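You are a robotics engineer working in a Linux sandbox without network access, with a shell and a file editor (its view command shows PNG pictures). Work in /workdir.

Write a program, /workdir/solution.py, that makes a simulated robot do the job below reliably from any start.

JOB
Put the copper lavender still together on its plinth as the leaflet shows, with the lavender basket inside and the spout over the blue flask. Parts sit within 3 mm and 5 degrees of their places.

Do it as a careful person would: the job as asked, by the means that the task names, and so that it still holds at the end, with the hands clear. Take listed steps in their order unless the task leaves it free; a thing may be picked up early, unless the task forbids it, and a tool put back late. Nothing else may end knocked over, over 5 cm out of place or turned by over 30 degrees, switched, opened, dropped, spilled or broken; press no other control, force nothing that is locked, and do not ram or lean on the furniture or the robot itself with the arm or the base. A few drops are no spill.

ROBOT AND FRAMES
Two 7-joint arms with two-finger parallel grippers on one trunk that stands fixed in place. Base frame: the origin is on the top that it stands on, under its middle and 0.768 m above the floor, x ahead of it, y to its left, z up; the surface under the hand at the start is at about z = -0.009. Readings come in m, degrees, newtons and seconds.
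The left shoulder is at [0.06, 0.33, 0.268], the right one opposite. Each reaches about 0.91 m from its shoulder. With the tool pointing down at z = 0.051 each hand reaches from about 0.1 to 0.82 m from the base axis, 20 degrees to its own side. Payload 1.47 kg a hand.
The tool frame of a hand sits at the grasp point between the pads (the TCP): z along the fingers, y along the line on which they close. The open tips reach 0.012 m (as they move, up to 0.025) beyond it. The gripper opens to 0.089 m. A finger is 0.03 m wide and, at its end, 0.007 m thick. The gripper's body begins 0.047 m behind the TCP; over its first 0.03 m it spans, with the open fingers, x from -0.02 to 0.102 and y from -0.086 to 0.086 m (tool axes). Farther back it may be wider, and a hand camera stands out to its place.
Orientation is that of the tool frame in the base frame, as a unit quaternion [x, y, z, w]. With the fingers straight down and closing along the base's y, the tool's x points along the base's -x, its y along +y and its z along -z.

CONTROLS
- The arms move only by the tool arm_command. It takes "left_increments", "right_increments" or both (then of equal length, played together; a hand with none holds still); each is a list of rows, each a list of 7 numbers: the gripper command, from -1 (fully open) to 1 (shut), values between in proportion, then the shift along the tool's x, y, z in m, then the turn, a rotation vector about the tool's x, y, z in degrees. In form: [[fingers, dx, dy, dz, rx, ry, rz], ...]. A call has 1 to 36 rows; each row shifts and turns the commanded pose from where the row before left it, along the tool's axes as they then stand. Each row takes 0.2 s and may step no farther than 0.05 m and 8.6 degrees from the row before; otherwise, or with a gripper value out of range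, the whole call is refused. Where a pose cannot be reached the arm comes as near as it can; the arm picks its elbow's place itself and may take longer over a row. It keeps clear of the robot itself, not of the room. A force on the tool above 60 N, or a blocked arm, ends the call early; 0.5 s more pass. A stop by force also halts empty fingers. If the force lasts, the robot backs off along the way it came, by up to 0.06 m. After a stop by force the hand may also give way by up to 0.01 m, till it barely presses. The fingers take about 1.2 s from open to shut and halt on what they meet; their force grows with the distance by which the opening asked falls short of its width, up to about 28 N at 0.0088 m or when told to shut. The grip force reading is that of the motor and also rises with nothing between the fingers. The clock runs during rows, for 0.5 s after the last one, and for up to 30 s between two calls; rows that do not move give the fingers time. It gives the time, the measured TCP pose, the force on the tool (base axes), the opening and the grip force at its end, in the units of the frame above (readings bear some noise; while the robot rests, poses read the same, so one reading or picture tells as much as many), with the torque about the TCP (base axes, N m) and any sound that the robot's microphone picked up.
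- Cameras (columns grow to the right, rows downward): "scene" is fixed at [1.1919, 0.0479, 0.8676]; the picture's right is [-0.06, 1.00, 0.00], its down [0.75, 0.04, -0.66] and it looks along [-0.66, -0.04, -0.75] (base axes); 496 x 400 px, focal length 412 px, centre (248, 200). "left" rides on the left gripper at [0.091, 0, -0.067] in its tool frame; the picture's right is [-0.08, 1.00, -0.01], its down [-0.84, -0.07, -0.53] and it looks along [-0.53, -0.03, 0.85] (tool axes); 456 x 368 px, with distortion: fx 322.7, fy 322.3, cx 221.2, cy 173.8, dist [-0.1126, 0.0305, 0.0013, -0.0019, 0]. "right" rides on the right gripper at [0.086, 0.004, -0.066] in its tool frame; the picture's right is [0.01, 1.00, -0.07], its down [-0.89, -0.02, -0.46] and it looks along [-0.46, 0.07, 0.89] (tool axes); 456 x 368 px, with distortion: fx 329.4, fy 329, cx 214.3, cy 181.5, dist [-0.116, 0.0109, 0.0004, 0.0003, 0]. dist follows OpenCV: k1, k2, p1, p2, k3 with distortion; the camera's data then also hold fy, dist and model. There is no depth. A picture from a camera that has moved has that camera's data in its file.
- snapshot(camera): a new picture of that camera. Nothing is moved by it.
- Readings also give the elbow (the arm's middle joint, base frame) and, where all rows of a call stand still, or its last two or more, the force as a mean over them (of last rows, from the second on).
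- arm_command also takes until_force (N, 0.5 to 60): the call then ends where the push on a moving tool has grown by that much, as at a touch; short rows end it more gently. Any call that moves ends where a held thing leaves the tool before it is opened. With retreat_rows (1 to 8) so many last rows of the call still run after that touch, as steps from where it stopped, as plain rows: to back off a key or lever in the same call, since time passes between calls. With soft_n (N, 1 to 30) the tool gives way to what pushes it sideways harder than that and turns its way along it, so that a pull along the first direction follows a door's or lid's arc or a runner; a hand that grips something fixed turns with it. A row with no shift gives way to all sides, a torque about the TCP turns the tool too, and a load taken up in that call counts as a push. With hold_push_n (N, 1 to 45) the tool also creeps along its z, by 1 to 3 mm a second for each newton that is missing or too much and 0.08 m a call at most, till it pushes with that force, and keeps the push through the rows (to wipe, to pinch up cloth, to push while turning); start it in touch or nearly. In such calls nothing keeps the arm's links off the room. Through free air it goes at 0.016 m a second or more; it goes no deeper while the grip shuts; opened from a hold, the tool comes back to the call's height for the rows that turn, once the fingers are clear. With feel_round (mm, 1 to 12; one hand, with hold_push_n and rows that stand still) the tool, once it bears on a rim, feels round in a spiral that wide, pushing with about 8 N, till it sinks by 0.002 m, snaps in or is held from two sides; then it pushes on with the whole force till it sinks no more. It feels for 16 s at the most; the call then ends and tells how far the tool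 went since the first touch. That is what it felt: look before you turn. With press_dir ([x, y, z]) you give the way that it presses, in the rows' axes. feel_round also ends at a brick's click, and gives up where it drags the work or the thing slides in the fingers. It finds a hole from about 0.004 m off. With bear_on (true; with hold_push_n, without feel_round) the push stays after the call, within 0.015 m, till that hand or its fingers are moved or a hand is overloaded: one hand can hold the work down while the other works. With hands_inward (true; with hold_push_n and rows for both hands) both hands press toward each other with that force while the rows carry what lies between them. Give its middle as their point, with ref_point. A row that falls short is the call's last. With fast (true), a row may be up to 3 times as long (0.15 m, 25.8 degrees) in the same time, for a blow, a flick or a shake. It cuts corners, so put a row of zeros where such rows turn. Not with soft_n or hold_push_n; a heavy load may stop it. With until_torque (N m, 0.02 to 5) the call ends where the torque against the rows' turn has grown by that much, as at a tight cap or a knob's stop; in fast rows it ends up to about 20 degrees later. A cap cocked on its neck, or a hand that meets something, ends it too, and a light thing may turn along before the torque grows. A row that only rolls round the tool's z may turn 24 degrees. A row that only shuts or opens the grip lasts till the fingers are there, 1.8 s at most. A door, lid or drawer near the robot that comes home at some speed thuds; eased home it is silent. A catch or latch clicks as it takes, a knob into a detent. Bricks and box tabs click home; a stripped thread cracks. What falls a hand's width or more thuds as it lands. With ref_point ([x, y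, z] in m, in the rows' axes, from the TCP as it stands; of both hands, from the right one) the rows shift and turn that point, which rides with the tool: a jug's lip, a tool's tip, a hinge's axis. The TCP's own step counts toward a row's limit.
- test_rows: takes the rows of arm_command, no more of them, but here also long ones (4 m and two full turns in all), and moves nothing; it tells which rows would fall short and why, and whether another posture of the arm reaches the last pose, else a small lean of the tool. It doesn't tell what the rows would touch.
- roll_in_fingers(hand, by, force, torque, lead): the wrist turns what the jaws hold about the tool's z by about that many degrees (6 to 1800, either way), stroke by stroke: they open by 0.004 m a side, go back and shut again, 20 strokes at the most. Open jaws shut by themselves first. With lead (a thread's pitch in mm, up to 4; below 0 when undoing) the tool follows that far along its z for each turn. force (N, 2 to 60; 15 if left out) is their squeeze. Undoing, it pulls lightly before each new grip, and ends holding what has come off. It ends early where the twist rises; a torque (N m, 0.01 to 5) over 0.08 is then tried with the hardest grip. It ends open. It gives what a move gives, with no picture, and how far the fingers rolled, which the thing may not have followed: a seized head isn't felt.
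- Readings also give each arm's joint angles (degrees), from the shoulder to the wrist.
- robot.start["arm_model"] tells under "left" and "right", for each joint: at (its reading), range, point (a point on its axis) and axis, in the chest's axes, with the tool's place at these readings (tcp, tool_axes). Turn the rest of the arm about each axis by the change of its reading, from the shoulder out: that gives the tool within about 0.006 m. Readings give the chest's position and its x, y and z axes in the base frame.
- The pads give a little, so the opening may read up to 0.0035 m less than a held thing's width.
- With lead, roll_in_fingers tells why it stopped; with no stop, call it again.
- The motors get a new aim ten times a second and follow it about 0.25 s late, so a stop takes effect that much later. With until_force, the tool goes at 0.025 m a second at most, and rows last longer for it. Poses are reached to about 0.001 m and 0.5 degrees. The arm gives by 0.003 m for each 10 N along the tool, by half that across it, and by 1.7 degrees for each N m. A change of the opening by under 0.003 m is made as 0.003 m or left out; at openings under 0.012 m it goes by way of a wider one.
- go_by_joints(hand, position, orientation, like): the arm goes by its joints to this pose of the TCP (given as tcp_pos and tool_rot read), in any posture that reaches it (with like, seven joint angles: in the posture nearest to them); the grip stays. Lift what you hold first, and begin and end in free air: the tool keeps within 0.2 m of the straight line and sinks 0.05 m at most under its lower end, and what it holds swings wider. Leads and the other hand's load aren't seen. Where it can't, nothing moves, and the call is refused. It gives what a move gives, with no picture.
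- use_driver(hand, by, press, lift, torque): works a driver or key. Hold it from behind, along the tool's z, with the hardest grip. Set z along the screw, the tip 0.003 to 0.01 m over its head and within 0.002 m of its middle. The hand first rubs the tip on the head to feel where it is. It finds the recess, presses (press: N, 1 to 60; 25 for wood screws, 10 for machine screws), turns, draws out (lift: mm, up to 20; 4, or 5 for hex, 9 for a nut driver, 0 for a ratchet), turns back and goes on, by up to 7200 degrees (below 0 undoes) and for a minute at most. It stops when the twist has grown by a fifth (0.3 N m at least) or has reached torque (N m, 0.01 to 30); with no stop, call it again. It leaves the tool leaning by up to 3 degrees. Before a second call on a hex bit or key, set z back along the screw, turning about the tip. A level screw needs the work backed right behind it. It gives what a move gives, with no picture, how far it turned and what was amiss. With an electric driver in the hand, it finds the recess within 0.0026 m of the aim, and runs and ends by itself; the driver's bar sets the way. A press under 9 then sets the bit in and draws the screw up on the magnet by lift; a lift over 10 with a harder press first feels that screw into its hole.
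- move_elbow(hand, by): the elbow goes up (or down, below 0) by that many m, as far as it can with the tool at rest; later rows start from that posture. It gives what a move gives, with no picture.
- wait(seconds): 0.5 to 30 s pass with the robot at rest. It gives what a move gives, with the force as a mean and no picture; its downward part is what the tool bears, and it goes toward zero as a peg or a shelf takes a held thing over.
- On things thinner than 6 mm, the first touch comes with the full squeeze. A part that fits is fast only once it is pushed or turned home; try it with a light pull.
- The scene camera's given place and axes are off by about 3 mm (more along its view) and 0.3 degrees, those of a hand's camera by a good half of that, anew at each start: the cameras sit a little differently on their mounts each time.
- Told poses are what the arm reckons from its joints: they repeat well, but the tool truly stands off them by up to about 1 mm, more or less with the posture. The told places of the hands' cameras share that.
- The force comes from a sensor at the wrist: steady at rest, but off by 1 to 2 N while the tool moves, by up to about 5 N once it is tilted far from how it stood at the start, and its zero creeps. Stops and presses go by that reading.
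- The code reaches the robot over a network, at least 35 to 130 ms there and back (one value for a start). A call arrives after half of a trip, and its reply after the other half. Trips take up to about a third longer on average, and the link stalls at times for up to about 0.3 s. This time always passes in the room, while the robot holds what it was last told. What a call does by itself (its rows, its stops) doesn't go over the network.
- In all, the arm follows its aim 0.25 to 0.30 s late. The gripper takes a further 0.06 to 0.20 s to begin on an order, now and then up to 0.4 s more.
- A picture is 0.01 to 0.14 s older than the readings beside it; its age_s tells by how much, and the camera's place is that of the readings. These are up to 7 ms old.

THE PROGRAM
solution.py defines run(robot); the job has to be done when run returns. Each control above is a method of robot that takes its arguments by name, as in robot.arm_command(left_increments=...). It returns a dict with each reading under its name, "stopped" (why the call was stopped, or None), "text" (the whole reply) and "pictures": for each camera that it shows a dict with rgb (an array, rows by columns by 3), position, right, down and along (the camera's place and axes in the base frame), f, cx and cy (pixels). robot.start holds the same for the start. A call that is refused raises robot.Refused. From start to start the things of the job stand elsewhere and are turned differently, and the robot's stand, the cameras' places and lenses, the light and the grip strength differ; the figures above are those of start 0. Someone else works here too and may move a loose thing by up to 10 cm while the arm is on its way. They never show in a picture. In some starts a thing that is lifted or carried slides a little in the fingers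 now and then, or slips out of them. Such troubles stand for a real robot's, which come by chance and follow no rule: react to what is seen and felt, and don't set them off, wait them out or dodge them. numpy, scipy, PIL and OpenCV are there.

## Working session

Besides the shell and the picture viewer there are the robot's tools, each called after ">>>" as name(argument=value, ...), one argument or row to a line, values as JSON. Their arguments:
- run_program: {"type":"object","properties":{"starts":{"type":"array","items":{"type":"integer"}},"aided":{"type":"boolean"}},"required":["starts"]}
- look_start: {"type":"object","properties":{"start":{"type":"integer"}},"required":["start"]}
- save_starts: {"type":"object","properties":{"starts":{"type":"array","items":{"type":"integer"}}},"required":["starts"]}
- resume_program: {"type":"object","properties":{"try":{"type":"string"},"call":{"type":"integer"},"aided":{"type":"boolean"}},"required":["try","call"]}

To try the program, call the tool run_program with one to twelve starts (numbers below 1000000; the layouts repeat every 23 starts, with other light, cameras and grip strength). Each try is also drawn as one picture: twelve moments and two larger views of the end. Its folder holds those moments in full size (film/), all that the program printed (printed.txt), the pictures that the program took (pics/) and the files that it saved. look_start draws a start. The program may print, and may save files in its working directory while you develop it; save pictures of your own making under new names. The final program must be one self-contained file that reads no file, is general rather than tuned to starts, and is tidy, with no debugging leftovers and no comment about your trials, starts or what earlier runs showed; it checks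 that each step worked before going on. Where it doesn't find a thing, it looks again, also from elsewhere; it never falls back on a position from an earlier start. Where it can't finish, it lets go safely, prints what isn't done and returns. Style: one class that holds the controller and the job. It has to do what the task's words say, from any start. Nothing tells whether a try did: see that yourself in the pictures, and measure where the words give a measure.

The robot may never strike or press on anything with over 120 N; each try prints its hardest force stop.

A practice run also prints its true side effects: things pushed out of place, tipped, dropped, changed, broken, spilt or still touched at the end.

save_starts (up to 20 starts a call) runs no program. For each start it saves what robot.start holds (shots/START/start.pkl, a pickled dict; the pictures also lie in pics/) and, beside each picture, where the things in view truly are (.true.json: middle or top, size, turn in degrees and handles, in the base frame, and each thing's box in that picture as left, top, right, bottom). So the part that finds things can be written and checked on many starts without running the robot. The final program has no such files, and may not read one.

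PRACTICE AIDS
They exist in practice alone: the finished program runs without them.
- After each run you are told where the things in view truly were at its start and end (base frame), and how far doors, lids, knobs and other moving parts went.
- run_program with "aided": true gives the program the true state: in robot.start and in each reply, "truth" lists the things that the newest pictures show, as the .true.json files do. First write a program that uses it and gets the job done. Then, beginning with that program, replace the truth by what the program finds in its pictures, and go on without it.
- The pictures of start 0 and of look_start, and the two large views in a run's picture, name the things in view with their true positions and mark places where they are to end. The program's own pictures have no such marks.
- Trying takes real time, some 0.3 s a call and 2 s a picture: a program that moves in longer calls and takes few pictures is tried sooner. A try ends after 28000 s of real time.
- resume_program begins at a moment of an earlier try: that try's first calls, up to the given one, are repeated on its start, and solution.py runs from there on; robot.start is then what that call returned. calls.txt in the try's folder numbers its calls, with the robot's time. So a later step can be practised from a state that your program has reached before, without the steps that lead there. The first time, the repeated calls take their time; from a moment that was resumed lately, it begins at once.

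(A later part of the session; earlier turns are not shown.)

>>> run_program(
  starts=[207,208,209,210,211,212,213,214,218,227],
  aided=true,
)

```text
start 207: the program ran to its end; ended at 1161 s after 610 calls; force stops 0; side effects: none; picture: runs/024_start207/film.png
truly, at the start (base frame, m): spirit burner middle [0.707, -0.016, 0.021], turned -152.0 degrees; iron fire ring middle [0.194, -0.053, 0.027], turned -132.0 degrees; copper boiler middle [0.719, 0.331, 0.043], turned -45.0 degrees; copper column middle [0.381, -0.341, 0.036], turned -176.0 degrees; lavender basket middle [0.612, 0.275, 0.037], turned -4.0 degrees; onion dome middle [0.336, -0.128, 0.043], turned -48.0 degrees; blue essence flask middle [0.626, -0.133, 0.016], turned 128.0 degrees; cooling pot middle [0.264, -0.287, 0.04], turned -44.0 degrees; cooling coil middle [0.681, 0.225, 0.062], turned -110.0 degrees; swan neck pipe middle [0.606, -0.04, 0.059], turned 47.0 degrees; leaflet middle [0.431, 0.451, 0.124], turned 27.0 degrees; still plinth middle [0.472, 0.046, 0.049], turned 47.0 degrees; still parts board middle [0.508, 0.013, 0.032], turned 47.0 degrees
truly, at the end (base frame, m): iron fire ring middle [0.409, -0.021, 0.048], turned -57.0 degrees; copper boiler middle [0.408, -0.022, 0.105], turned -94.0 degrees; copper column middle [0.408, -0.022, 0.165], turned -148.0 degrees; onion dome middle [0.408, -0.022, 0.226], turned -24.0 degrees; blue essence flask middle [0.556, 0.135, 0.046], turned -138.0 degrees; cooling pot middle [0.517, 0.094, 0.127], turned 47.0 degrees; cooling coil middle [0.503, 0.077, 0.153], turned 46.0 degrees; swan neck pipe middle [0.455, 0.028, 0.249], turned 47.0 degrees; leaflet middle [0.431, 0.451, 0.124],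 turned 27.0 degrees
truly, parts that move: brown carton back bottom flap turns from 90 (shut) to 0 (open) degrees: 0 at the start, 0 to 0 on the way, 0 at the end
Trying again: the burner slipped out of the fingers.
Trying again: the boiler slipped out of the fingers.
Trying again: the basket slipped out of the fingers.
Trying again: the coil slipped out of the fingers.

start 208: the program ran to its end; ended at 1566 s after 808 calls; force stops 0; side effects: still bucket was dropped, not set down; still neck was dropped, not set down; still coil was dropped, not set down; still head was dropped, not set down; picture: runs/024_start208/film.png
truly, at the start (base frame, m): spirit burner middle [0.725, 0.103, 0.022], turned 90.0 degrees; iron fire ring middle [0.241, -0.082, 0.031], turned -166.0 degrees; copper boiler middle [0.658, 0.418, 0.043], turned -31.0 degrees; copper column middle [0.222, -0.318, 0.037], turned 101.0 degrees; lavender basket middle [0.764, 0.241, 0.037], turned -76.0 degrees; onion dome middle [0.385, -0.319, 0.043], turned 31.0 degrees; blue essence flask middle [0.483, -0.165, 0.029], turned 71.0 degrees; cooling pot middle [0.294, -0.218, 0.04], turned 39.0 degrees; cooling coil middle [0.549, 0.244, 0.061], turned 113.0 degrees; swan neck pipe middle [0.565, -0.023, 0.059], turned 50.0 degrees; still plinth middle [0.425, 0.055, 0.049], turned 50.0 degrees; leaflet middle [0.42, 0.482, 0.127], turned 40.0 degrees; still parts board middle [0.463, 0.024, 0.032], turned 50.0 degrees
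truly, at the end (base frame, m): iron fire ring middle [0.366, -0.017, 0.048], turned -87.0 degrees; copper boiler middle [0.365, -0.017, 0.102], turned -77.0 degrees; copper column middle [0.365, -0.017, 0.159], turned 48.0 degrees; onion dome middle [0.365, -0.017, 0.217], turned 78.0 degrees; blue essence flask middle [0.504, 0.15, 0.045], turned 152.0 degrees; cooling pot middle [0.468, 0.107, 0.123], turned 50.0 degrees; cooling coil middle [0.454, 0.089, 0.148], turned 53.0 degrees; swan neck pipe middle [0.409, 0.036, 0.238], turned 50.0 degrees; leaflet middle [0.42, 0.482, 0.127], turned 40.0 degrees; pestle middle [0.229, -0.538, 0.074], turned 107.0 degrees; rusk packet middle [0.376, 0.761, 0.086], turned 36.0 degrees
Trying again: a part is no longer where it was.
Trying again: the dome slipped out of the fingers.
Trying again: the dome slipped out of the fingers.
Trying again: the flask slipped out of the fingers.
Trying again: the cooling pot slipped out of the fingers.
Trying again: the coil slipped out of the fingers.
Trying again: the pipe slipped out of the fingers.
Trying again: the pipe slipped out of the fingers.

start 209: the program ran to its end; ended at 5897 s after 2598 calls; force stops 0; side effects: still basket on the floor; picture: runs/024_start209/film.png
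truly, at the start (base frame, m): spirit burner middle [0.597, -0.016, 0.021], turned -11.0 degrees; iron fire ring middle [0.189, -0.066, 0.029], turned 129.0 degrees; copper boiler middle [0.601, 0.324, 0.041], turned 35.0 degrees; copper column middle [0.298, -0.322, 0.035], turned 175.0 degrees; lavender basket middle [0.773, 0.184, 0.036], turned 51.0 degrees; onion dome middle [0.308, -0.201, 0.041], turned -97.0 degrees; blue essence flask middle [0.41, -0.077, 0.027], turned -165.0 degrees; cooling pot middle [0.127, -0.195, 0.039], turned -7.0 degrees; cooling coil middle [0.689, 0.229, 0.06], turned -80.0 degrees; swan neck pipe middle [0.544, -0.003, 0.057], turned 49.0 degrees; leaflet middle [0.344, 0.472, 0.125], turned 51.0 degrees; olive jar lid middle [0.75, 0.504, 0.12], turned to -0.0 degrees (shut 0.0, open 115.0); still parts board middle [0.445, 0.044, 0.031], turned 49.0 degrees; still plinth middle [0.408, 0.076, 0.047], turned 49.0 degrees; olive jar clasp middle [0.804, 0.511, 0.115], turned to 0.0 degrees (shut 0.0, open 85.0); olive jar middle [0.75, 0.504, 0.053], turned 98.0 degrees
truly, at the end (base frame, m): iron fire ring middle [0.349, 0.005, 0.046], turned -179.0 degrees; copper boiler middle [0.349, 0.006, 0.1], turned -30.0 degrees; copper column middle [0.348, 0.006, 0.157], turned 106.0 degrees; onion dome middle [0.308, -0.201, 0.041], turned -97.0 degrees; blue essence flask middle [0.41, -0.077, 0.027], turned -165.0 degrees; cooling pot middle [0.127, -0.195, 0.039], turned -7.0 degrees; cooling coil middle [0.688, 0.23, 0.06], turned -81.0 degrees; swan neck pipe middle [0.544, -0.003, 0.057], turned 49.0 degrees; leaflet middle [0.344, 0.472, 0.125], turned 51.0 degrees
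truly, parts that move: olive jar lid turns from 0 (shut) to 115 (open) degrees: -0 at the start, -0 to -0 on the way, -0 at the end; olive jar clasp turns from 0 (shut) to 85 (open) degrees: 0 at the start, 0 to 0 on the way, 0 at the end
Trying again: the boiler slipped out of the fingers.
Trying again: the basket slipped out of the fingers.
Trying again: the basket was not found.
Trying again: the basket was not found.
Trying again: the basket was not found.
Trying again: the basket was not found.
Trying again: the basket was not found.
Trying again: the basket was not found.
Trying again: the basket was not found.
Trying again: the basket was not found.
Trying again: the basket was not found.
Trying again: the basket was not found.
Giving up: too many tries were needed for the basket. Not done: basket, dome, flask, cooling pot, coil, pipe.

start 210: the program ran to its end; ended at 1656 s after 920 calls; force stops 0; side effects: none; picture: runs/024_start210/film.png
truly, at the start (base frame, m): spirit burner middle [0.648, 0.105, 0.024], turned 176.0 degrees; iron fire ring middle [0.195, -0.037, 0.033], turned -31.0 degrees; copper boiler middle [0.702, 0.337, 0.045], turned 89.0 degrees; copper column middle [0.206, -0.314, 0.038], turned -27.0 degrees; lavender basket middle [0.781, 0.084, 0.039], turned 1.0 degrees; onion dome middle [0.39, -0.241, 0.045], turned -127.0 degrees; blue essence flask middle [0.554, -0.173, 0.019], turned -64.0 degrees; cooling pot middle [0.177, -0.213, 0.042], turned 78.0 degrees; cooling coil middle [0.604, 0.273, 0.063], turned -69.0 degrees; swan neck pipe middle [0.564, -0.049, 0.06], turned 39.0 degrees; leaflet middle [0.448, 0.483, 0.128], turned 28.0 degrees; still plinth middle [0.447, 0.051, 0.051],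 turned 39.0 degrees; still parts board middle [0.477, 0.014, 0.034], turned 39.0 degrees
truly, at the end (base frame, m): iron fire ring middle [0.376, -0.004, 0.05], turned -106.0 degrees; copper boiler middle [0.377, -0.005, 0.104], turned 49.0 degrees; copper column middle [0.377, -0.005, 0.161], turned 49.0 degrees; onion dome middle [0.378, -0.006, 0.219], turned -65.0 degrees; blue essence flask middle [0.538, 0.126, 0.047], turned 163.0 degrees; cooling pot middle [0.495, 0.092, 0.125], turned 40.0 degrees; cooling coil middle [0.48, 0.078, 0.15], turned 39.0 degrees; swan neck pipe middle [0.429, 0.036, 0.241], turned 39.0 degrees; leaflet middle [0.448, 0.483, 0.128], turned 28.0 degrees
truly, parts that move: brown carton back bottom flap turns from 90 (shut) to 0 (open) degrees: 0 at the start, 0 to 0 on the way, 0 at the end; brown carton back wall turns from 90 (shut) to 0 (open) degrees: 178 at the start, 178 to 178 on the way, 178 at the end
Trying again: the burner did not go down into its seat.
Trying again: the fingers did not close on the burner as they should.
Trying again: the fire ring slipped out of the fingers.
Trying again: the dome slipped out of the fingers.
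Trying again: the flask slipped out of the fingers.
Trying again: the coil slipped out of the fingers.

start 211: the program ran to its end; ended at 1142 s after 613 calls; force stops 0; side effects: none; picture: runs/024_start211/film.png
truly, at the start (base frame, m): spirit burner middle [0.674, 0.035, 0.025], turned 101.0 degrees; iron fire ring middle [0.291, -0.123, 0.034], turned 91.0 degrees; copper boiler middle [0.825, 0.292, 0.041], turned -48.0 degrees; copper column middle [0.246, -0.335, 0.04], turned -94.0 degrees; lavender basket middle [0.684, 0.285, 0.04], turned 48.0 degrees; onion dome middle [0.366, -0.237, 0.046], turned -94.0 degrees; blue essence flask middle [0.334, -0.349, 0.032], turned 81.0 degrees; cooling pot middle [0.121, -0.203, 0.043], turned -155.0 degrees; cooling coil middle [0.605, 0.228, 0.064], turned -66.0 degrees; swan neck pipe middle [0.583, -0.082, 0.061], turned 42.0 degrees; leaflet middle [0.421, 0.404, 0.13], turned 32.0 degrees; still parts board middle [0.492, -0.024, 0.036], turned 42.0 degrees; still plinth middle [0.46, 0.011, 0.052], turned 42.0 degrees
truly, at the end (base frame, m): iron fire ring middle [0.393, -0.05, 0.051], turned 152.0 degrees; copper boiler middle [0.393, -0.049, 0.104], turned 12.0 degrees; copper column middle [0.393, -0.05, 0.162], turned -141.0 degrees; onion dome middle [0.392, -0.049, 0.219], turned -83.0 degrees; blue essence flask middle [0.547, 0.091, 0.049], turned -136.0 degrees; cooling pot middle [0.506, 0.054, 0.125], turned 42.0 degrees; cooling coil middle [0.491, 0.04, 0.15], turned 42.0 degrees; swan neck pipe middle [0.441, -0.004, 0.24], turned 42.0 degrees; leaflet middle [0.421, 0.404, 0.13], turned 32.0 degrees
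truly, parts that move: brown carton back bottom flap turns from 90 (shut) to 0 (open) degrees: 0 at the start, 0 to 0 on the way, 0 at the end
Trying again: the burner slipped out of the fingers.
Trying again: the fire ring slipped out of the fingers.
Trying again: the column slipped out of the fingers.
Trying again: the pipe slipped out of the fingers.

start 212: the program ran to its end; ended at 1329 s after 713 calls; force stops 0; side effects: none; picture: runs/024_start212/film.png
truly, at the start (base frame, m): spirit burner middle [0.681, 0.009, 0.026], turned 74.0 degrees; iron fire ring middle [0.26, -0.114, 0.035], turned -68.0 degrees; copper boiler middle [0.765, 0.407, 0.042], turned -117.0 degrees; copper column middle [0.168, -0.272, 0.041], turned -20.0 degrees; lavender basket middle [0.802, 0.2, 0.042], turned 2.0 degrees; onion dome middle [0.353, -0.193, 0.047], turned 45.0 degrees; blue essence flask middle [0.575, -0.085, 0.033], turned -158.0 degrees; cooling pot middle [0.121, -0.198, 0.045], turned -118.0 degrees; cooling coil middle [0.566, 0.289, 0.067], turned 37.0 degrees; swan neck pipe middle [0.567, -0.036, 0.064], turned 40.0 degrees; still plinth middle [0.445, 0.063, 0.054], turned 40.0 degrees; leaflet middle [0.457, 0.49, 0.13], turned 35.0 degrees; still parts board middle [0.476, 0.026, 0.037], turned 40.0 degrees
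truly, at the end (base frame, m): iron fire ring middle [0.375, 0.003, 0.053], turned 7.0 degrees; copper boiler middle [0.375, 0.004, 0.108], turned 125.0 degrees; copper column middle [0.375, 0.004, 0.168], turned -86.0 degrees; onion dome middle [0.375, 0.005, 0.227], turned 52.0 degrees; blue essence flask middle [0.537, 0.141, 0.05], turned -66.0 degrees; cooling pot middle [0.494, 0.106, 0.13], turned 40.0 degrees; cooling coil middle [0.478, 0.092, 0.156], turned 39.0 degrees; swan neck pipe middle [0.426, 0.049, 0.249], turned 40.0 degrees; leaflet middle [0.457, 0.49, 0.13], turned 35.0 degrees
Trying again: the burner slipped out of the fingers.
Trying again: the boiler slipped out of the fingers.
Trying again: the fingers did not close on the basket as they should.
Trying again: the basket slipped out of the fingers.
Trying again: the cooling pot slipped out of the fingers.
Trying again: the cooling pot slipped out of the fingers.
Trying again: the coil slipped out of the fingers.

start 213: the program ran to its end; ended at 1206 s after 656 calls; force stops 0; side effects: none; picture: runs/024_start213/film.png
truly, at the start (base frame, m): spirit burner middle [0.605, 0.075, 0.024], turned -127.0 degrees; iron fire ring middle [0.201, -0.013, 0.034], turned -114.0 degrees; copper boiler middle [0.745, 0.359, 0.046], turned -124.0 degrees; copper column middle [0.255, -0.33, 0.04], turned -1.0 degrees; lavender basket middle [0.597, 0.334, 0.04], turned -21.0 degrees; onion dome middle [0.328, -0.243, 0.046], turned 79.0 degrees; blue essence flask middle [0.437, -0.197, 0.031], turned 98.0 degrees; cooling pot middle [0.097, -0.175, 0.044], turned 111.0 degrees; cooling coil middle [0.634, 0.23, 0.066], turned -106.0 degrees; swan neck pipe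 middle [0.55, -0.037, 0.063], turned 39.0 degrees; leaflet middle [0.516, 0.482, 0.127], turned 32.0 degrees; still plinth middle [0.427, 0.067, 0.053], turned 39.0 degrees; still parts board middle [0.459, 0.028, 0.035], turned 39.0 degrees
truly, at the end (base frame, m): iron fire ring middle [0.355, 0.006, 0.052], turned -129.0 degrees; copper boiler middle [0.355, 0.008, 0.109], turned -153.0 degrees; copper column middle [0.355, 0.008, 0.171], turned -55.0 degrees; onion dome middle [0.356, 0.008, 0.232], turned 133.0 degrees; blue essence flask middle [0.523, 0.144, 0.049], turned -105.0 degrees; cooling pot middle [0.479, 0.108, 0.132], turned 39.0 degrees; cooling coil middle [0.463, 0.095, 0.158], turned 41.0 degrees; swan neck pipe middle [0.408, 0.051, 0.255], turned 39.0 degrees; leaflet middle [0.516, 0.482, 0.127], turned 32.0 degrees
truly, parts that move: brown carton back bottom flap turns from 90 (shut) to 0 (open) degrees: 0 at the start, 0 to 0 on the way, 0 at the end
Trying again: the fire ring slipped out of the fingers.
Trying again: the column slipped out of the fingers.
Trying again: the dome slipped out of the fingers.
Trying again: the cooling pot slipped out of the fingers.

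start 214: the program ran to its end; ended at 1067 s after 595 calls; force stops 0; side effects: none; picture: runs/024_start214/film.png
truly, at the start (base frame, m): spirit burner middle [0.674, 0.027, 0.019], turned 145.0 degrees; iron fire ring middle [0.184, -0.039, 0.028], turned -113.0 degrees; copper boiler middle [0.695, 0.328, 0.04], turned -174.0 degrees; copper column middle [0.299, -0.31, 0.034], turned -62.0 degrees; lavender basket middle [0.712, 0.157, 0.034], turned 117.0 degrees; onion dome middle [0.288, -0.152, 0.04], turned -159.0 degrees; blue essence flask middle [0.453, -0.142, 0.026], turned -174.0 degrees; cooling pot middle [0.157, -0.209, 0.038], turned -168.0 degrees; cooling coil middle [0.646, 0.222, 0.06], turned 148.0 degrees; swan neck pipe middle [0.559, -0.016, 0.057], turned 47.0 degrees; leaflet middle [0.412, 0.481, 0.123], turned 55.0 degrees; still plinth middle [0.428, 0.068, 0.047], turned 47.0 degrees
truly, at the end (base frame, m): iron fire ring middle [0.366, 0.001, 0.046], turned -145.0 degrees; copper boiler middle [0.367, 0.001, 0.101], turned 136.0 degrees; copper column middle [0.367, 0.002, 0.16], turned -107.0 degrees; onion dome middle [0.366, 0.002, 0.219], turned -142.0 degrees; blue essence flask middle [0.51, 0.156, 0.043], turned -137.0 degrees; cooling pot middle [0.473, 0.115, 0.123], turned 45.0 degrees; cooling coil middle [0.458, 0.1, 0.148], turned 46.0 degrees; swan neck pipe middle [0.412, 0.051, 0.241], turned 47.0 degrees; leaflet middle [0.412, 0.481, 0.123], turned 55.0 degrees
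Trying again: the burner slipped out of the fingers.
Trying again: the column slipped out of the fingers.
Trying again: the basket slipped out of the fingers.
Trying again: the cooling pot slipped out of the fingers.

start 218: the program ran to its end; ended at 1214 s after 662 calls; force stops 0; side effects: none; picture: runs/024_start218/film.png
truly, at the start (base frame, m): spirit burner middle [0.614, 0.005, 0.026], turned 159.0 degrees; iron fire ring middle [0.404, -0.393, 0.035], turned -78.0 degrees; copper boiler middle [0.409, 0.159, 0.047], turned 19.0 degrees; copper column middle [0.494, -0.517, 0.04], turned 158.0 degrees; lavender basket middle [0.633, 0.234, 0.041], turned 18.0 degrees; onion dome middle [0.549, -0.417, 0.047], turned -93.0 degrees; blue essence flask middle [0.688, -0.26, 0.015], turned -92.0 degrees; cooling pot middle [0.386, -0.484, 0.044], turned 1.0 degrees; cooling coil middle [0.58, 0.125, 0.065], turned -10.0 degrees; swan neck pipe middle [0.598, -0.123, 0.063], turned 86.0 degrees; leaflet middle [0.235, 0.168, 0.13], turned 86.0 degrees; still plinth middle [0.448, -0.141, 0.053], turned 86.0 degrees; still parts board middle [0.494, -0.144, 0.036], turned 86.0 degrees
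truly, at the end (base frame, m): iron fire ring middle [0.443, -0.23, 0.052], turned 21.0 degrees; copper boiler middle [0.442, -0.23, 0.106], turned -19.0 degrees; copper column middle [0.443, -0.229, 0.164], turned -163.0 degrees; onion dome middle [0.443, -0.23, 0.222], turned -78.0 degrees; blue essence flask middle [0.456, -0.025, 0.049], turned -25.0 degrees; cooling pot middle [0.452, -0.079, 0.127], turned 87.0 degrees; cooling coil middle [0.451, -0.099, 0.152], turned 87.0 degrees; swan neck pipe middle [0.447, -0.165, 0.243], turned 86.0 degrees; rusk packet middle [0.212, -0.658, 0.09], turned 118.0 degrees
truly, parts that move: brown carton back bottom flap turns from 90 (shut) to 0 (open) degrees: 0 at the start, 0 to 0 on the way, 0 at the end; brown carton front bottom flap turns from 90 (shut) to 0 (open) degrees: 0 at the start, 0 to 0 on the way, 0 at the end; brown carton right bottom flap turns from 90 (shut) to 0 (open) degrees: -0 at the start, -0 to -0 on the way, -0 at the end
Trying again: the basket slipped out of the fingers.
Trying again: the dome slipped out of the fingers.
Trying again: the cooling pot slipped out of the fingers.
Trying again: the coil slipped out of the fingers.

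start 227: the program ran to its end; ended at 1603 s after 771 calls; force stops 0; side effects: none; picture: runs/024_start227/film.png
truly, at the start (base frame, m): spirit burner middle [0.687, 0.118, 0.023], turned 178.0 degrees; iron fire ring middle [0.4, -0.307, 0.032], turned 3.0 degrees; copper boiler middle [0.537, 0.215, 0.044], turned -117.0 degrees; copper column middle [0.599, -0.517, 0.038], turned 1.0 degrees; lavender basket middle [0.415, 0.24, 0.039], turned 105.0 degrees; onion dome middle [0.624, -0.351, 0.044], turned 136.0 degrees; blue essence flask middle [0.669, -0.422, 0.03], turned -106.0 degrees; cooling pot middle [0.457, -0.542, 0.039], turned 171.0 degrees; cooling coil middle [0.689, 0.309, 0.064], turned 16.0 degrees; swan neck pipe middle [0.659, -0.068, 0.061], turned 86.0 degrees; tomato jar lid middle [0.252, -0.221, 0.121], turned to -0.0 degrees (shut 0.0, open 115.0); leaflet middle [0.25, 0.245, 0.126], turned 79.0 degrees; still plinth middle [0.5, -0.085, 0.051], turned 86.0 degrees; still parts board middle [0.549, -0.089, 0.034], turned 86.0 degrees; tomato jar middle [0.252, -0.221, 0.054], turned -30.0 degrees
truly, at the end (base frame, m): iron fire ring middle [0.494, -0.178, 0.05], turned -50.0 degrees; copper boiler middle [0.494, -0.178, 0.106], turned -160.0 degrees; copper column middle [0.493, -0.178, 0.165], turned 42.0 degrees; onion dome middle [0.494, -0.178, 0.225], turned 163.0 degrees; blue essence flask middle [0.509, 0.038, 0.047], turned 49.0 degrees; cooling pot middle [0.505, -0.019, 0.128], turned 86.0 degrees; cooling coil middle [0.504, -0.041, 0.153], turned 83.0 degrees; swan neck pipe middle [0.499, -0.11, 0.247], turned 86.0 degrees; rusk packet middle [0.172, -0.602, 0.086], turned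 137.0 degrees; tomato jar clasp middle [0.225, -0.268, 0.116], turned to 0.0 degrees (shut 0.0, open 85.0); tomato jar lid middle [0.252, -0.221, 0.121], turned to -0.0 degrees (shut 0.0, open 115.0); leaflet middle [0.25, 0.245, 0.126], turned 79.0 degrees
truly, parts that move: tomato jar lid turns from 0 (shut) to 115 (open) degrees: -0 at the start, -0 to -0 on the way, -0 at the end; tomato jar clasp turns from 0 (shut) to 85 (open) degrees: 0 at the start, 0 to 0 on the way, 0 at the end
Trying again: the boiler slipped out of the fingers.
Trying again: the column does not look to be where it was.
Trying again: the column slipped out of the fingers.
Trying again: the basket slipped out of the fingers.
Trying again: the basket slipped out of the fingers.
Trying again: the hand met something on its way to the basket.
Trying again: the hand met something on its way to the basket.
Trying again: the hand met something on its way to the basket.
Trying again: the hand met something on its way to the basket.
Trying again: the coil slipped out of the fingers.
```

```bash
cd /workdir && ls && ls -d runs/* tries/* 2>/dev/null | tail -15 && wc -l src/*.py && cat src/45_job.py
```

```text
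dev
pics
runs
shots
solution.py
src
start0
v
runs/022_start1008
runs/022_start1009
runs/022_start1010
runs/022_start1011
runs/023_start1007
runs/024_start207
runs/024_start208
runs/024_start209
runs/024_start210
runs/024_start211
runs/024_start212
runs/024_start213
runs/024_start214
runs/024_start218
runs/024_start227
    93 src/00_head.py
   402 src/10_shapes.py
   120 src/20_pictures.py
   146 src/30_arm.py
   531 src/40_class.py
   136 src/41_seeing.py
   187 src/42_finding.py
   236 src/43_track.py
   284 src/45_job.py
  2135 total
    # ------------------------------------------------------------ handling

    def aim_for(self, name):
        """A part's place, shifted halfway to where the parts that take it really stand."""
        def mouth(below):
            between = (self.poses[below] + self.place_of(below)) / 2
            return moved(between @ self.size_of(below), [0, 0, HEIGHT[below]])

        place, below = self.place_of(name), PARTS[name].on
        if name == "pipe":
            neck, cup = mouth("dome"), mouth("coil")
            yaw = np.degrees(np.arctan2(*(cup - neck)[1::-1]))
            return frame([*(neck + cup)[:2] / 2, place[2, 3]]) @ turn("z", yaw)
        if below != "station":
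            place[:2, 3] = mouth(below)[:2]
        return place

    def last_look(self, name, hand):
        """A part's pose as seen on the way in, unless it or a neighbour has just been moved."""
        self.rest(hand)
        view, pose = self.snapshot(hand), self.poses[name]
        match = self.match(name, [view], pose, doubt_of(0.05 if name == "pipe" else 3, 0.05, 0.01, 0.01),
                           slack=0.3 * MM if name == "pipe" else 1e-5)
        if match.quality < POOR_MATCH or np.linalg.norm((match.pose - pose)[:3, 3]) > 4 * MM:
            seen_twice, self.doubted = np.linalg.norm((self.doubted - pose)[:3, 3]) < 2 * MM, pose
            if not seen_twice:
                raise Mishap(f"the {name} does not look to be where it was")
            return pose
        if self.notice_moves(view) or self.notice_moves(self.snapshot("scene")):
            raise Mishap("a part is no longer where it was")
        return match.pose

    def take_hold(self, name, hand, grasp, pose):
        """Goes in from close by and closes the fingers on a part; gives the record of the hold."""
        tool = pose @ grasp.tool
        if self.lower(hand, tool, 8, pace=0.005) > 3 * MM:
            self.shunned.append((hand, tool))
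            raise Mishap(f"the hand met something on its way to the {name}")
        self.set_fingers(hand, 0)
        self.rest(hand)
        if abs(self.opening(hand) - grasp.width) > 4.5 * MM:
            self.shunned.append((hand, tool))
            self.let_go(hand, grasp.wide)
            raise Mishap(f"the fingers did not close on the {name} as they should")
        sunk = self.in_seat(name, pose) or (name == "pipe" and tilt_of(pose) < 35)
        depth = PARTS[name].sink * MM * sunk
        return SimpleNamespace(name=name, hand=hand, width=self.opening(hand), origin=pose, depth=depth,
                               taken=inverse(grasp.tool), grip=inverse(grasp.tool),
                               squarely=tilt_of(pose) < 1 and not self.held)

    def pick(self, name, hand, grasp):
        """Takes a part and lifts it clear."""
        self.park(other_hand(hand))
        self.set_fingers(hand, grasp.wide)
        self.travel(hand, backed(self.poses[name] @ grasp.tool, APPROACH))
        self.held = self.take_hold(name, hand, grasp, self.last_look(name, hand))
        way = [lifted(self.tool(hand), self.held.depth + HOVER)] if self.held.depth else self.way_out(hand)
        self.drive(hand, way, pace=0.008)
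        self.see_held()

    def hand_over(self, meeting, grasp):
        """Passes the load to the other hand, high above the work."""
        held, taker = self.held, other_hand(self.held.hand)
        self.travel(held.hand, meeting @ inverse(held.grip))
        self.set_fingers(taker, 0.05)
        self.travel(taker, backed(meeting @ grasp.tool, 0.16))
        self.rest(taker)
        self.see_held([self.snapshot(taker)])
        try:
            self.drive(taker, [backed(self.poses[held.name] @ grasp.tool, APPROACH)], pace=0.02)
            self.held = self.take_hold(held.name, taker, grasp, self.poses[held.name])
            self.held.origin, self.held.depth = self.on_station(PIPE_REST), PARTS["pipe"].sink * MM
            self.let_go(held.hand, 0.04)
        finally:
            free = other_hand(self.held.hand) if self.held else taker
            self.drive(free, [backed(self.tool(free), 0.13)], pace=0.02)
            self.park(free)

    def see_held(self, side_views=()):
        """Measures how the load sits in the fingers, and gives the hand's picture.

        A pipe that this picture shows edge on is measured from the side views alone.
        """
        held = self.held
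        self.rest(held.hand)
        tool, own_view = self.tool(held.hand), self.snapshot(held.hand)
        edge_on = held.name == "pipe" and abs(held.grip[1, 1]) > 0.9
        views = side_views if edge_on else [own_view, *side_views]
        play = ROLLING_PLAY if len(side_views) > 1 else FLAT_PLAY if edge_on else USUAL_PLAY
        best = self.match_held(views, play) if views else None
        held.seen = bool(best) and best.quality > POOR_MATCH
        if held.seen:
            held.grip = inverse(tool) @ best.pose
        self.poses[held.name] = tool @ held.grip
        return own_view

    def match_held(self, views, play):
        """The best match for the load, which has that much play in the fingers."""
        held, tool, best = self.held, self.tool(self.held.hand), None
        axes = np.kron(np.diag([MM, np.radians(1)]), tool[:3, :3]) * play
        axes[:3, 3:] = np.cross(axes[3:, 3:].T, self.middle(held.name, tool @ held.grip) - tool[:3, 3]).T
        for slide, pitch in SLIDES:
            guess = tool @ frame(-slide * MM * tool[2, :3]) @ turn("y", pitch) @ held.grip
            match = self.match(held.name, views, guess, axes @ axes.T, slack=1e-5)
            if not best or match.quality > best.quality + 0.05:
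                best = match
            if best.quality > FAIR_MATCH + 0.1:
                break
        sag = (tool @ held.taken - best.pose)[2, 3]
        if -6 * MM < sag < 1.5 * MM and views[-1].camera == held.hand:
            axes[2] *= 0.01
            best = self.match(held.name, views, lifted(best.pose, sag), axes @ axes.T, slack=1e-5)
        return best

    def lower(self, hand, tool, force, pace):
        """Feels its way to a pose; gives how far from it the tool is held up."""
        left = np.linalg.norm((self.tool(hand) - tool)[:3, 3])
        for _ in range(5):
            stopped = self.drive(hand, [tool], pace=pace, until_force=force)
            before, left = left, np.linalg.norm((self.tool(hand) - tool)[:3, 3])
            if not stopped or before - left < 0.7 * MM:
                break
        return left

    def put(self, goal, sink):
        """Sets the load down at a goal, which it enters by sink, and lets go once it bears."""
        held = self.held
        hand, overshoot = held.hand, (8 if sink else 16) * MM
        leeway = (4.5 if sink > 8 * MM else 3.2 if sink else 7) * MM
        self.travel(hand, lifted(goal, sink + HOVER) @ inverse(held.grip))
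        for attempt, nudge in enumerate(NUDGES):
            before, view, shift = held.grip, self.see_held(), np.r_[nudge, 0] * MM
            if angle_between(before, held.grip) > 4:
                self.straighten(goal, sink)
                view = self.see_held()
            if attempt in (1, 5) or held.name == "pipe" or not held.seen:
                rolled = held.name == "pipe" and (attempt or not held.squarely)
                hidden = held.name != "pipe" and not held.seen
                self.see_held(self.side_views((0, 2) if rolled else (2,) if hidden else (0,)))
            else:
                self.fit([view], {}, (2.5, 1.5, 1, 0.7), anchors=["station", *self.placed], slack=0.4 * MM)
                shift[:2] -= 0.5 * view.slack[:2]
            tool = frame(shift) @ goal @ inverse(held.grip)
            self.drive(hand, [lifted(tool, sink + 5 * MM)], pace=0.01)
            above = lifted(tool, min(sink + 5 * MM, 8 * MM))
            if (self.lower(hand, above, 5, pace=0.003) < 2.5 * MM
                    and 1.5 * MM < self.lower(hand, lifted(tool, -overshoot), 5, pace=0.002) < overshoot + leeway):
                self.poses[held.name] = self.tool(hand) @ held.grip
                (self.seated.add if sink else self.seated.discard)(held.name)
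                self.let_go(hand, held.width + RELEASE)
                return
            self.drive(hand, [lifted(tool, sink + HOVER)], pace=0.008)
        raise Mishap(f"the {held.name} did not go down into its seat")

    def straighten(self, goal, sink):
        """Turns the hand to make up for a load that has turned in it, if there is room for that."""
        held = self.held
        tools = [backed(goal @ inverse(held.grip), 3 * MM)]
        joints, (reached,) = solve(self.arms[held.hand], tools)
        gap = self.gaps(held.hand, tools, joints, held.width + RELEASE, self.surroundings(held.hand))[0]
        if not reached or gap < 2 * MM:
            raise Mishap(f"the {held.name} has turned in the fingers")
        self.travel(held.hand, lifted(goal, sink + HOVER) @ inverse(held.grip))

    def side_views(self, skews):
        """Pictures of the load from the free hand, across the fingers or so far askew to that."""
        tool, free = self.tool(self.held.hand), other_hand(self.held.hand)
        pose = tool @ self.held.grip
        target = self.middle(self.held.name, pose) - 0.01 * UP
        axes, views = (pose if self.held.name == "pipe" else tool)[:3, :2], []
        for skew in skews:
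            try:
                sights = unit(grid((-skew, skew), (-1, 1))) @ axes.T - 0.5 * UP
                views.append(self.look(target, 0.26, 30, [free], along=sights))
            except Mishap:
                if not self.held:
                    raise
        self.park(free)
        return [self.anchored(view) for view in views]

    def anchored(self, view):
        """The view with its camera shifted to where it shows the still as it is known to stand."""
        self.fit([view], {}, (6, 4, 2.5, 1.5, 1, 0.7), anchors=["station", *self.placed], slack=0.5 * MM)
        view.told = frame(view.slack) @ view.told
        return view

    def let_go(self, hand, opening):
        if self.held and self.held.hand == hand:
            self.held = None
        self.set_fingers(hand, opening)
        self.rest(hand)
        self.drive(hand, [backed(self.tool(hand), 0.05)], pace=0.012)

    def recover(self):
        """Puts back what is held and draws the hands back from whatever they are near."""
        try:
            if self.held:
                self.put(self.held.origin, self.held.depth)
        except Mishap:
            if self.held:
                name, hand = self.held.name, self.held.hand
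                self.held, self.shaken = None, True
                self.lose(name)
                self.lower(hand, lifted(self.tool(hand), -self.tool(hand)[2, 3]), 5, pace=0.004)
                self.let_go(hand, self.opening(hand) + RELEASE)
        self.note(self.robot.wait(seconds=1.5))
        for hand in HANDS:
            tool = backed(self.tool(hand), 0.04)
            joints, (reached,) = solve(self.arms[hand], [tool], self.joints(hand))
            if tool[2, 3] < 0.3 and reached and self.clearance(hand)([tool], joints)[0] > 0:
                self.drive(hand, [tool], pace=0.012)

    # ------------------------------------------------------------ the job

    def advance(self, name):
        """One step with the next part: ticks it off if it is in place, else moves it on."""
        strayed = name not in self.poses
        self.locate(name)
        if self.sits_well(name):
            self.placed.append(name)
            return
        if name in self.seated and self.misfit(name) > 1 and self.track_station(self.overview()):
            return
        for other in self.neighbours(name) if strayed else ():
            if other in self.poses:
                self.inspect(other)
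        if name in self.poses:
            self.move_on(name)

    def move_on(self, name):
        """Makes the next move with a part, or else with one that is on top of it or in the way."""
        later = list(PARTS)[list(PARTS).index(name) + 1:]
        on_top = [other for other in later if other in self.placed and name != "flask"
                  and (other == "pipe" or PARTS[other].place[0] == PARTS[name].place[0])]
        for other in [other for other in self.last_seen if other not in self.poses]:
            self.seek(other, widely=False)
        if on_top:
            name = on_top[-1]
            self.placed.remove(name)
        plan = self.plan_aside(name) if on_top else self.plan_move(name)
        if plan.cost == np.inf:
            plan = self.plan_clearing(name)
        self.pick(plan.name, plan.hand, plan.grasp)
        if plan.then:
            self.hand_over(plan.goal, plan.then.grasp)
            plan = plan.then
        self.put(plan.goal, plan.sink)
        self.moves[plan.name] += 1

    def build(self):
        """Puts the parts on in the leaflet's order until all are seen to be in place."""
        self.survey()
        steps = Counter()
        while len(self.placed) < len(PARTS) or self.shaken:
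            name = next((name for name in PARTS if name not in self.placed), "last check")
            steps[name] += 1
            if steps[name] > 12:
                raise Mishap(f"too many tries were needed for the {name}")
            try:
                if self.shaken and self.placed:
                    self.check_still()
                else:
                    self.advance(name)
                    self.shaken = len(self.placed) == len(PARTS)
            except (Mishap, self.robot.Refused) as trouble:
                print(f"Trying again: {trouble}.")
                self.recover()

    def work(self):
        try:
            self.build()
        except (Mishap, self.robot.Refused) as trouble:
            missing = ", ".join(name for name in PARTS if name not in self.placed) or "the last check"
            print(f"Giving up: {trouble}. Not done: {missing}.")
            self.recover()
        for hand in HANDS if self.poses else ():
            try:
                self.park(hand)
            except Mishap as mishap:
                print(f"Not parked: {mishap}.")


def run(robot):
    StillBuilder(robot).work()
```

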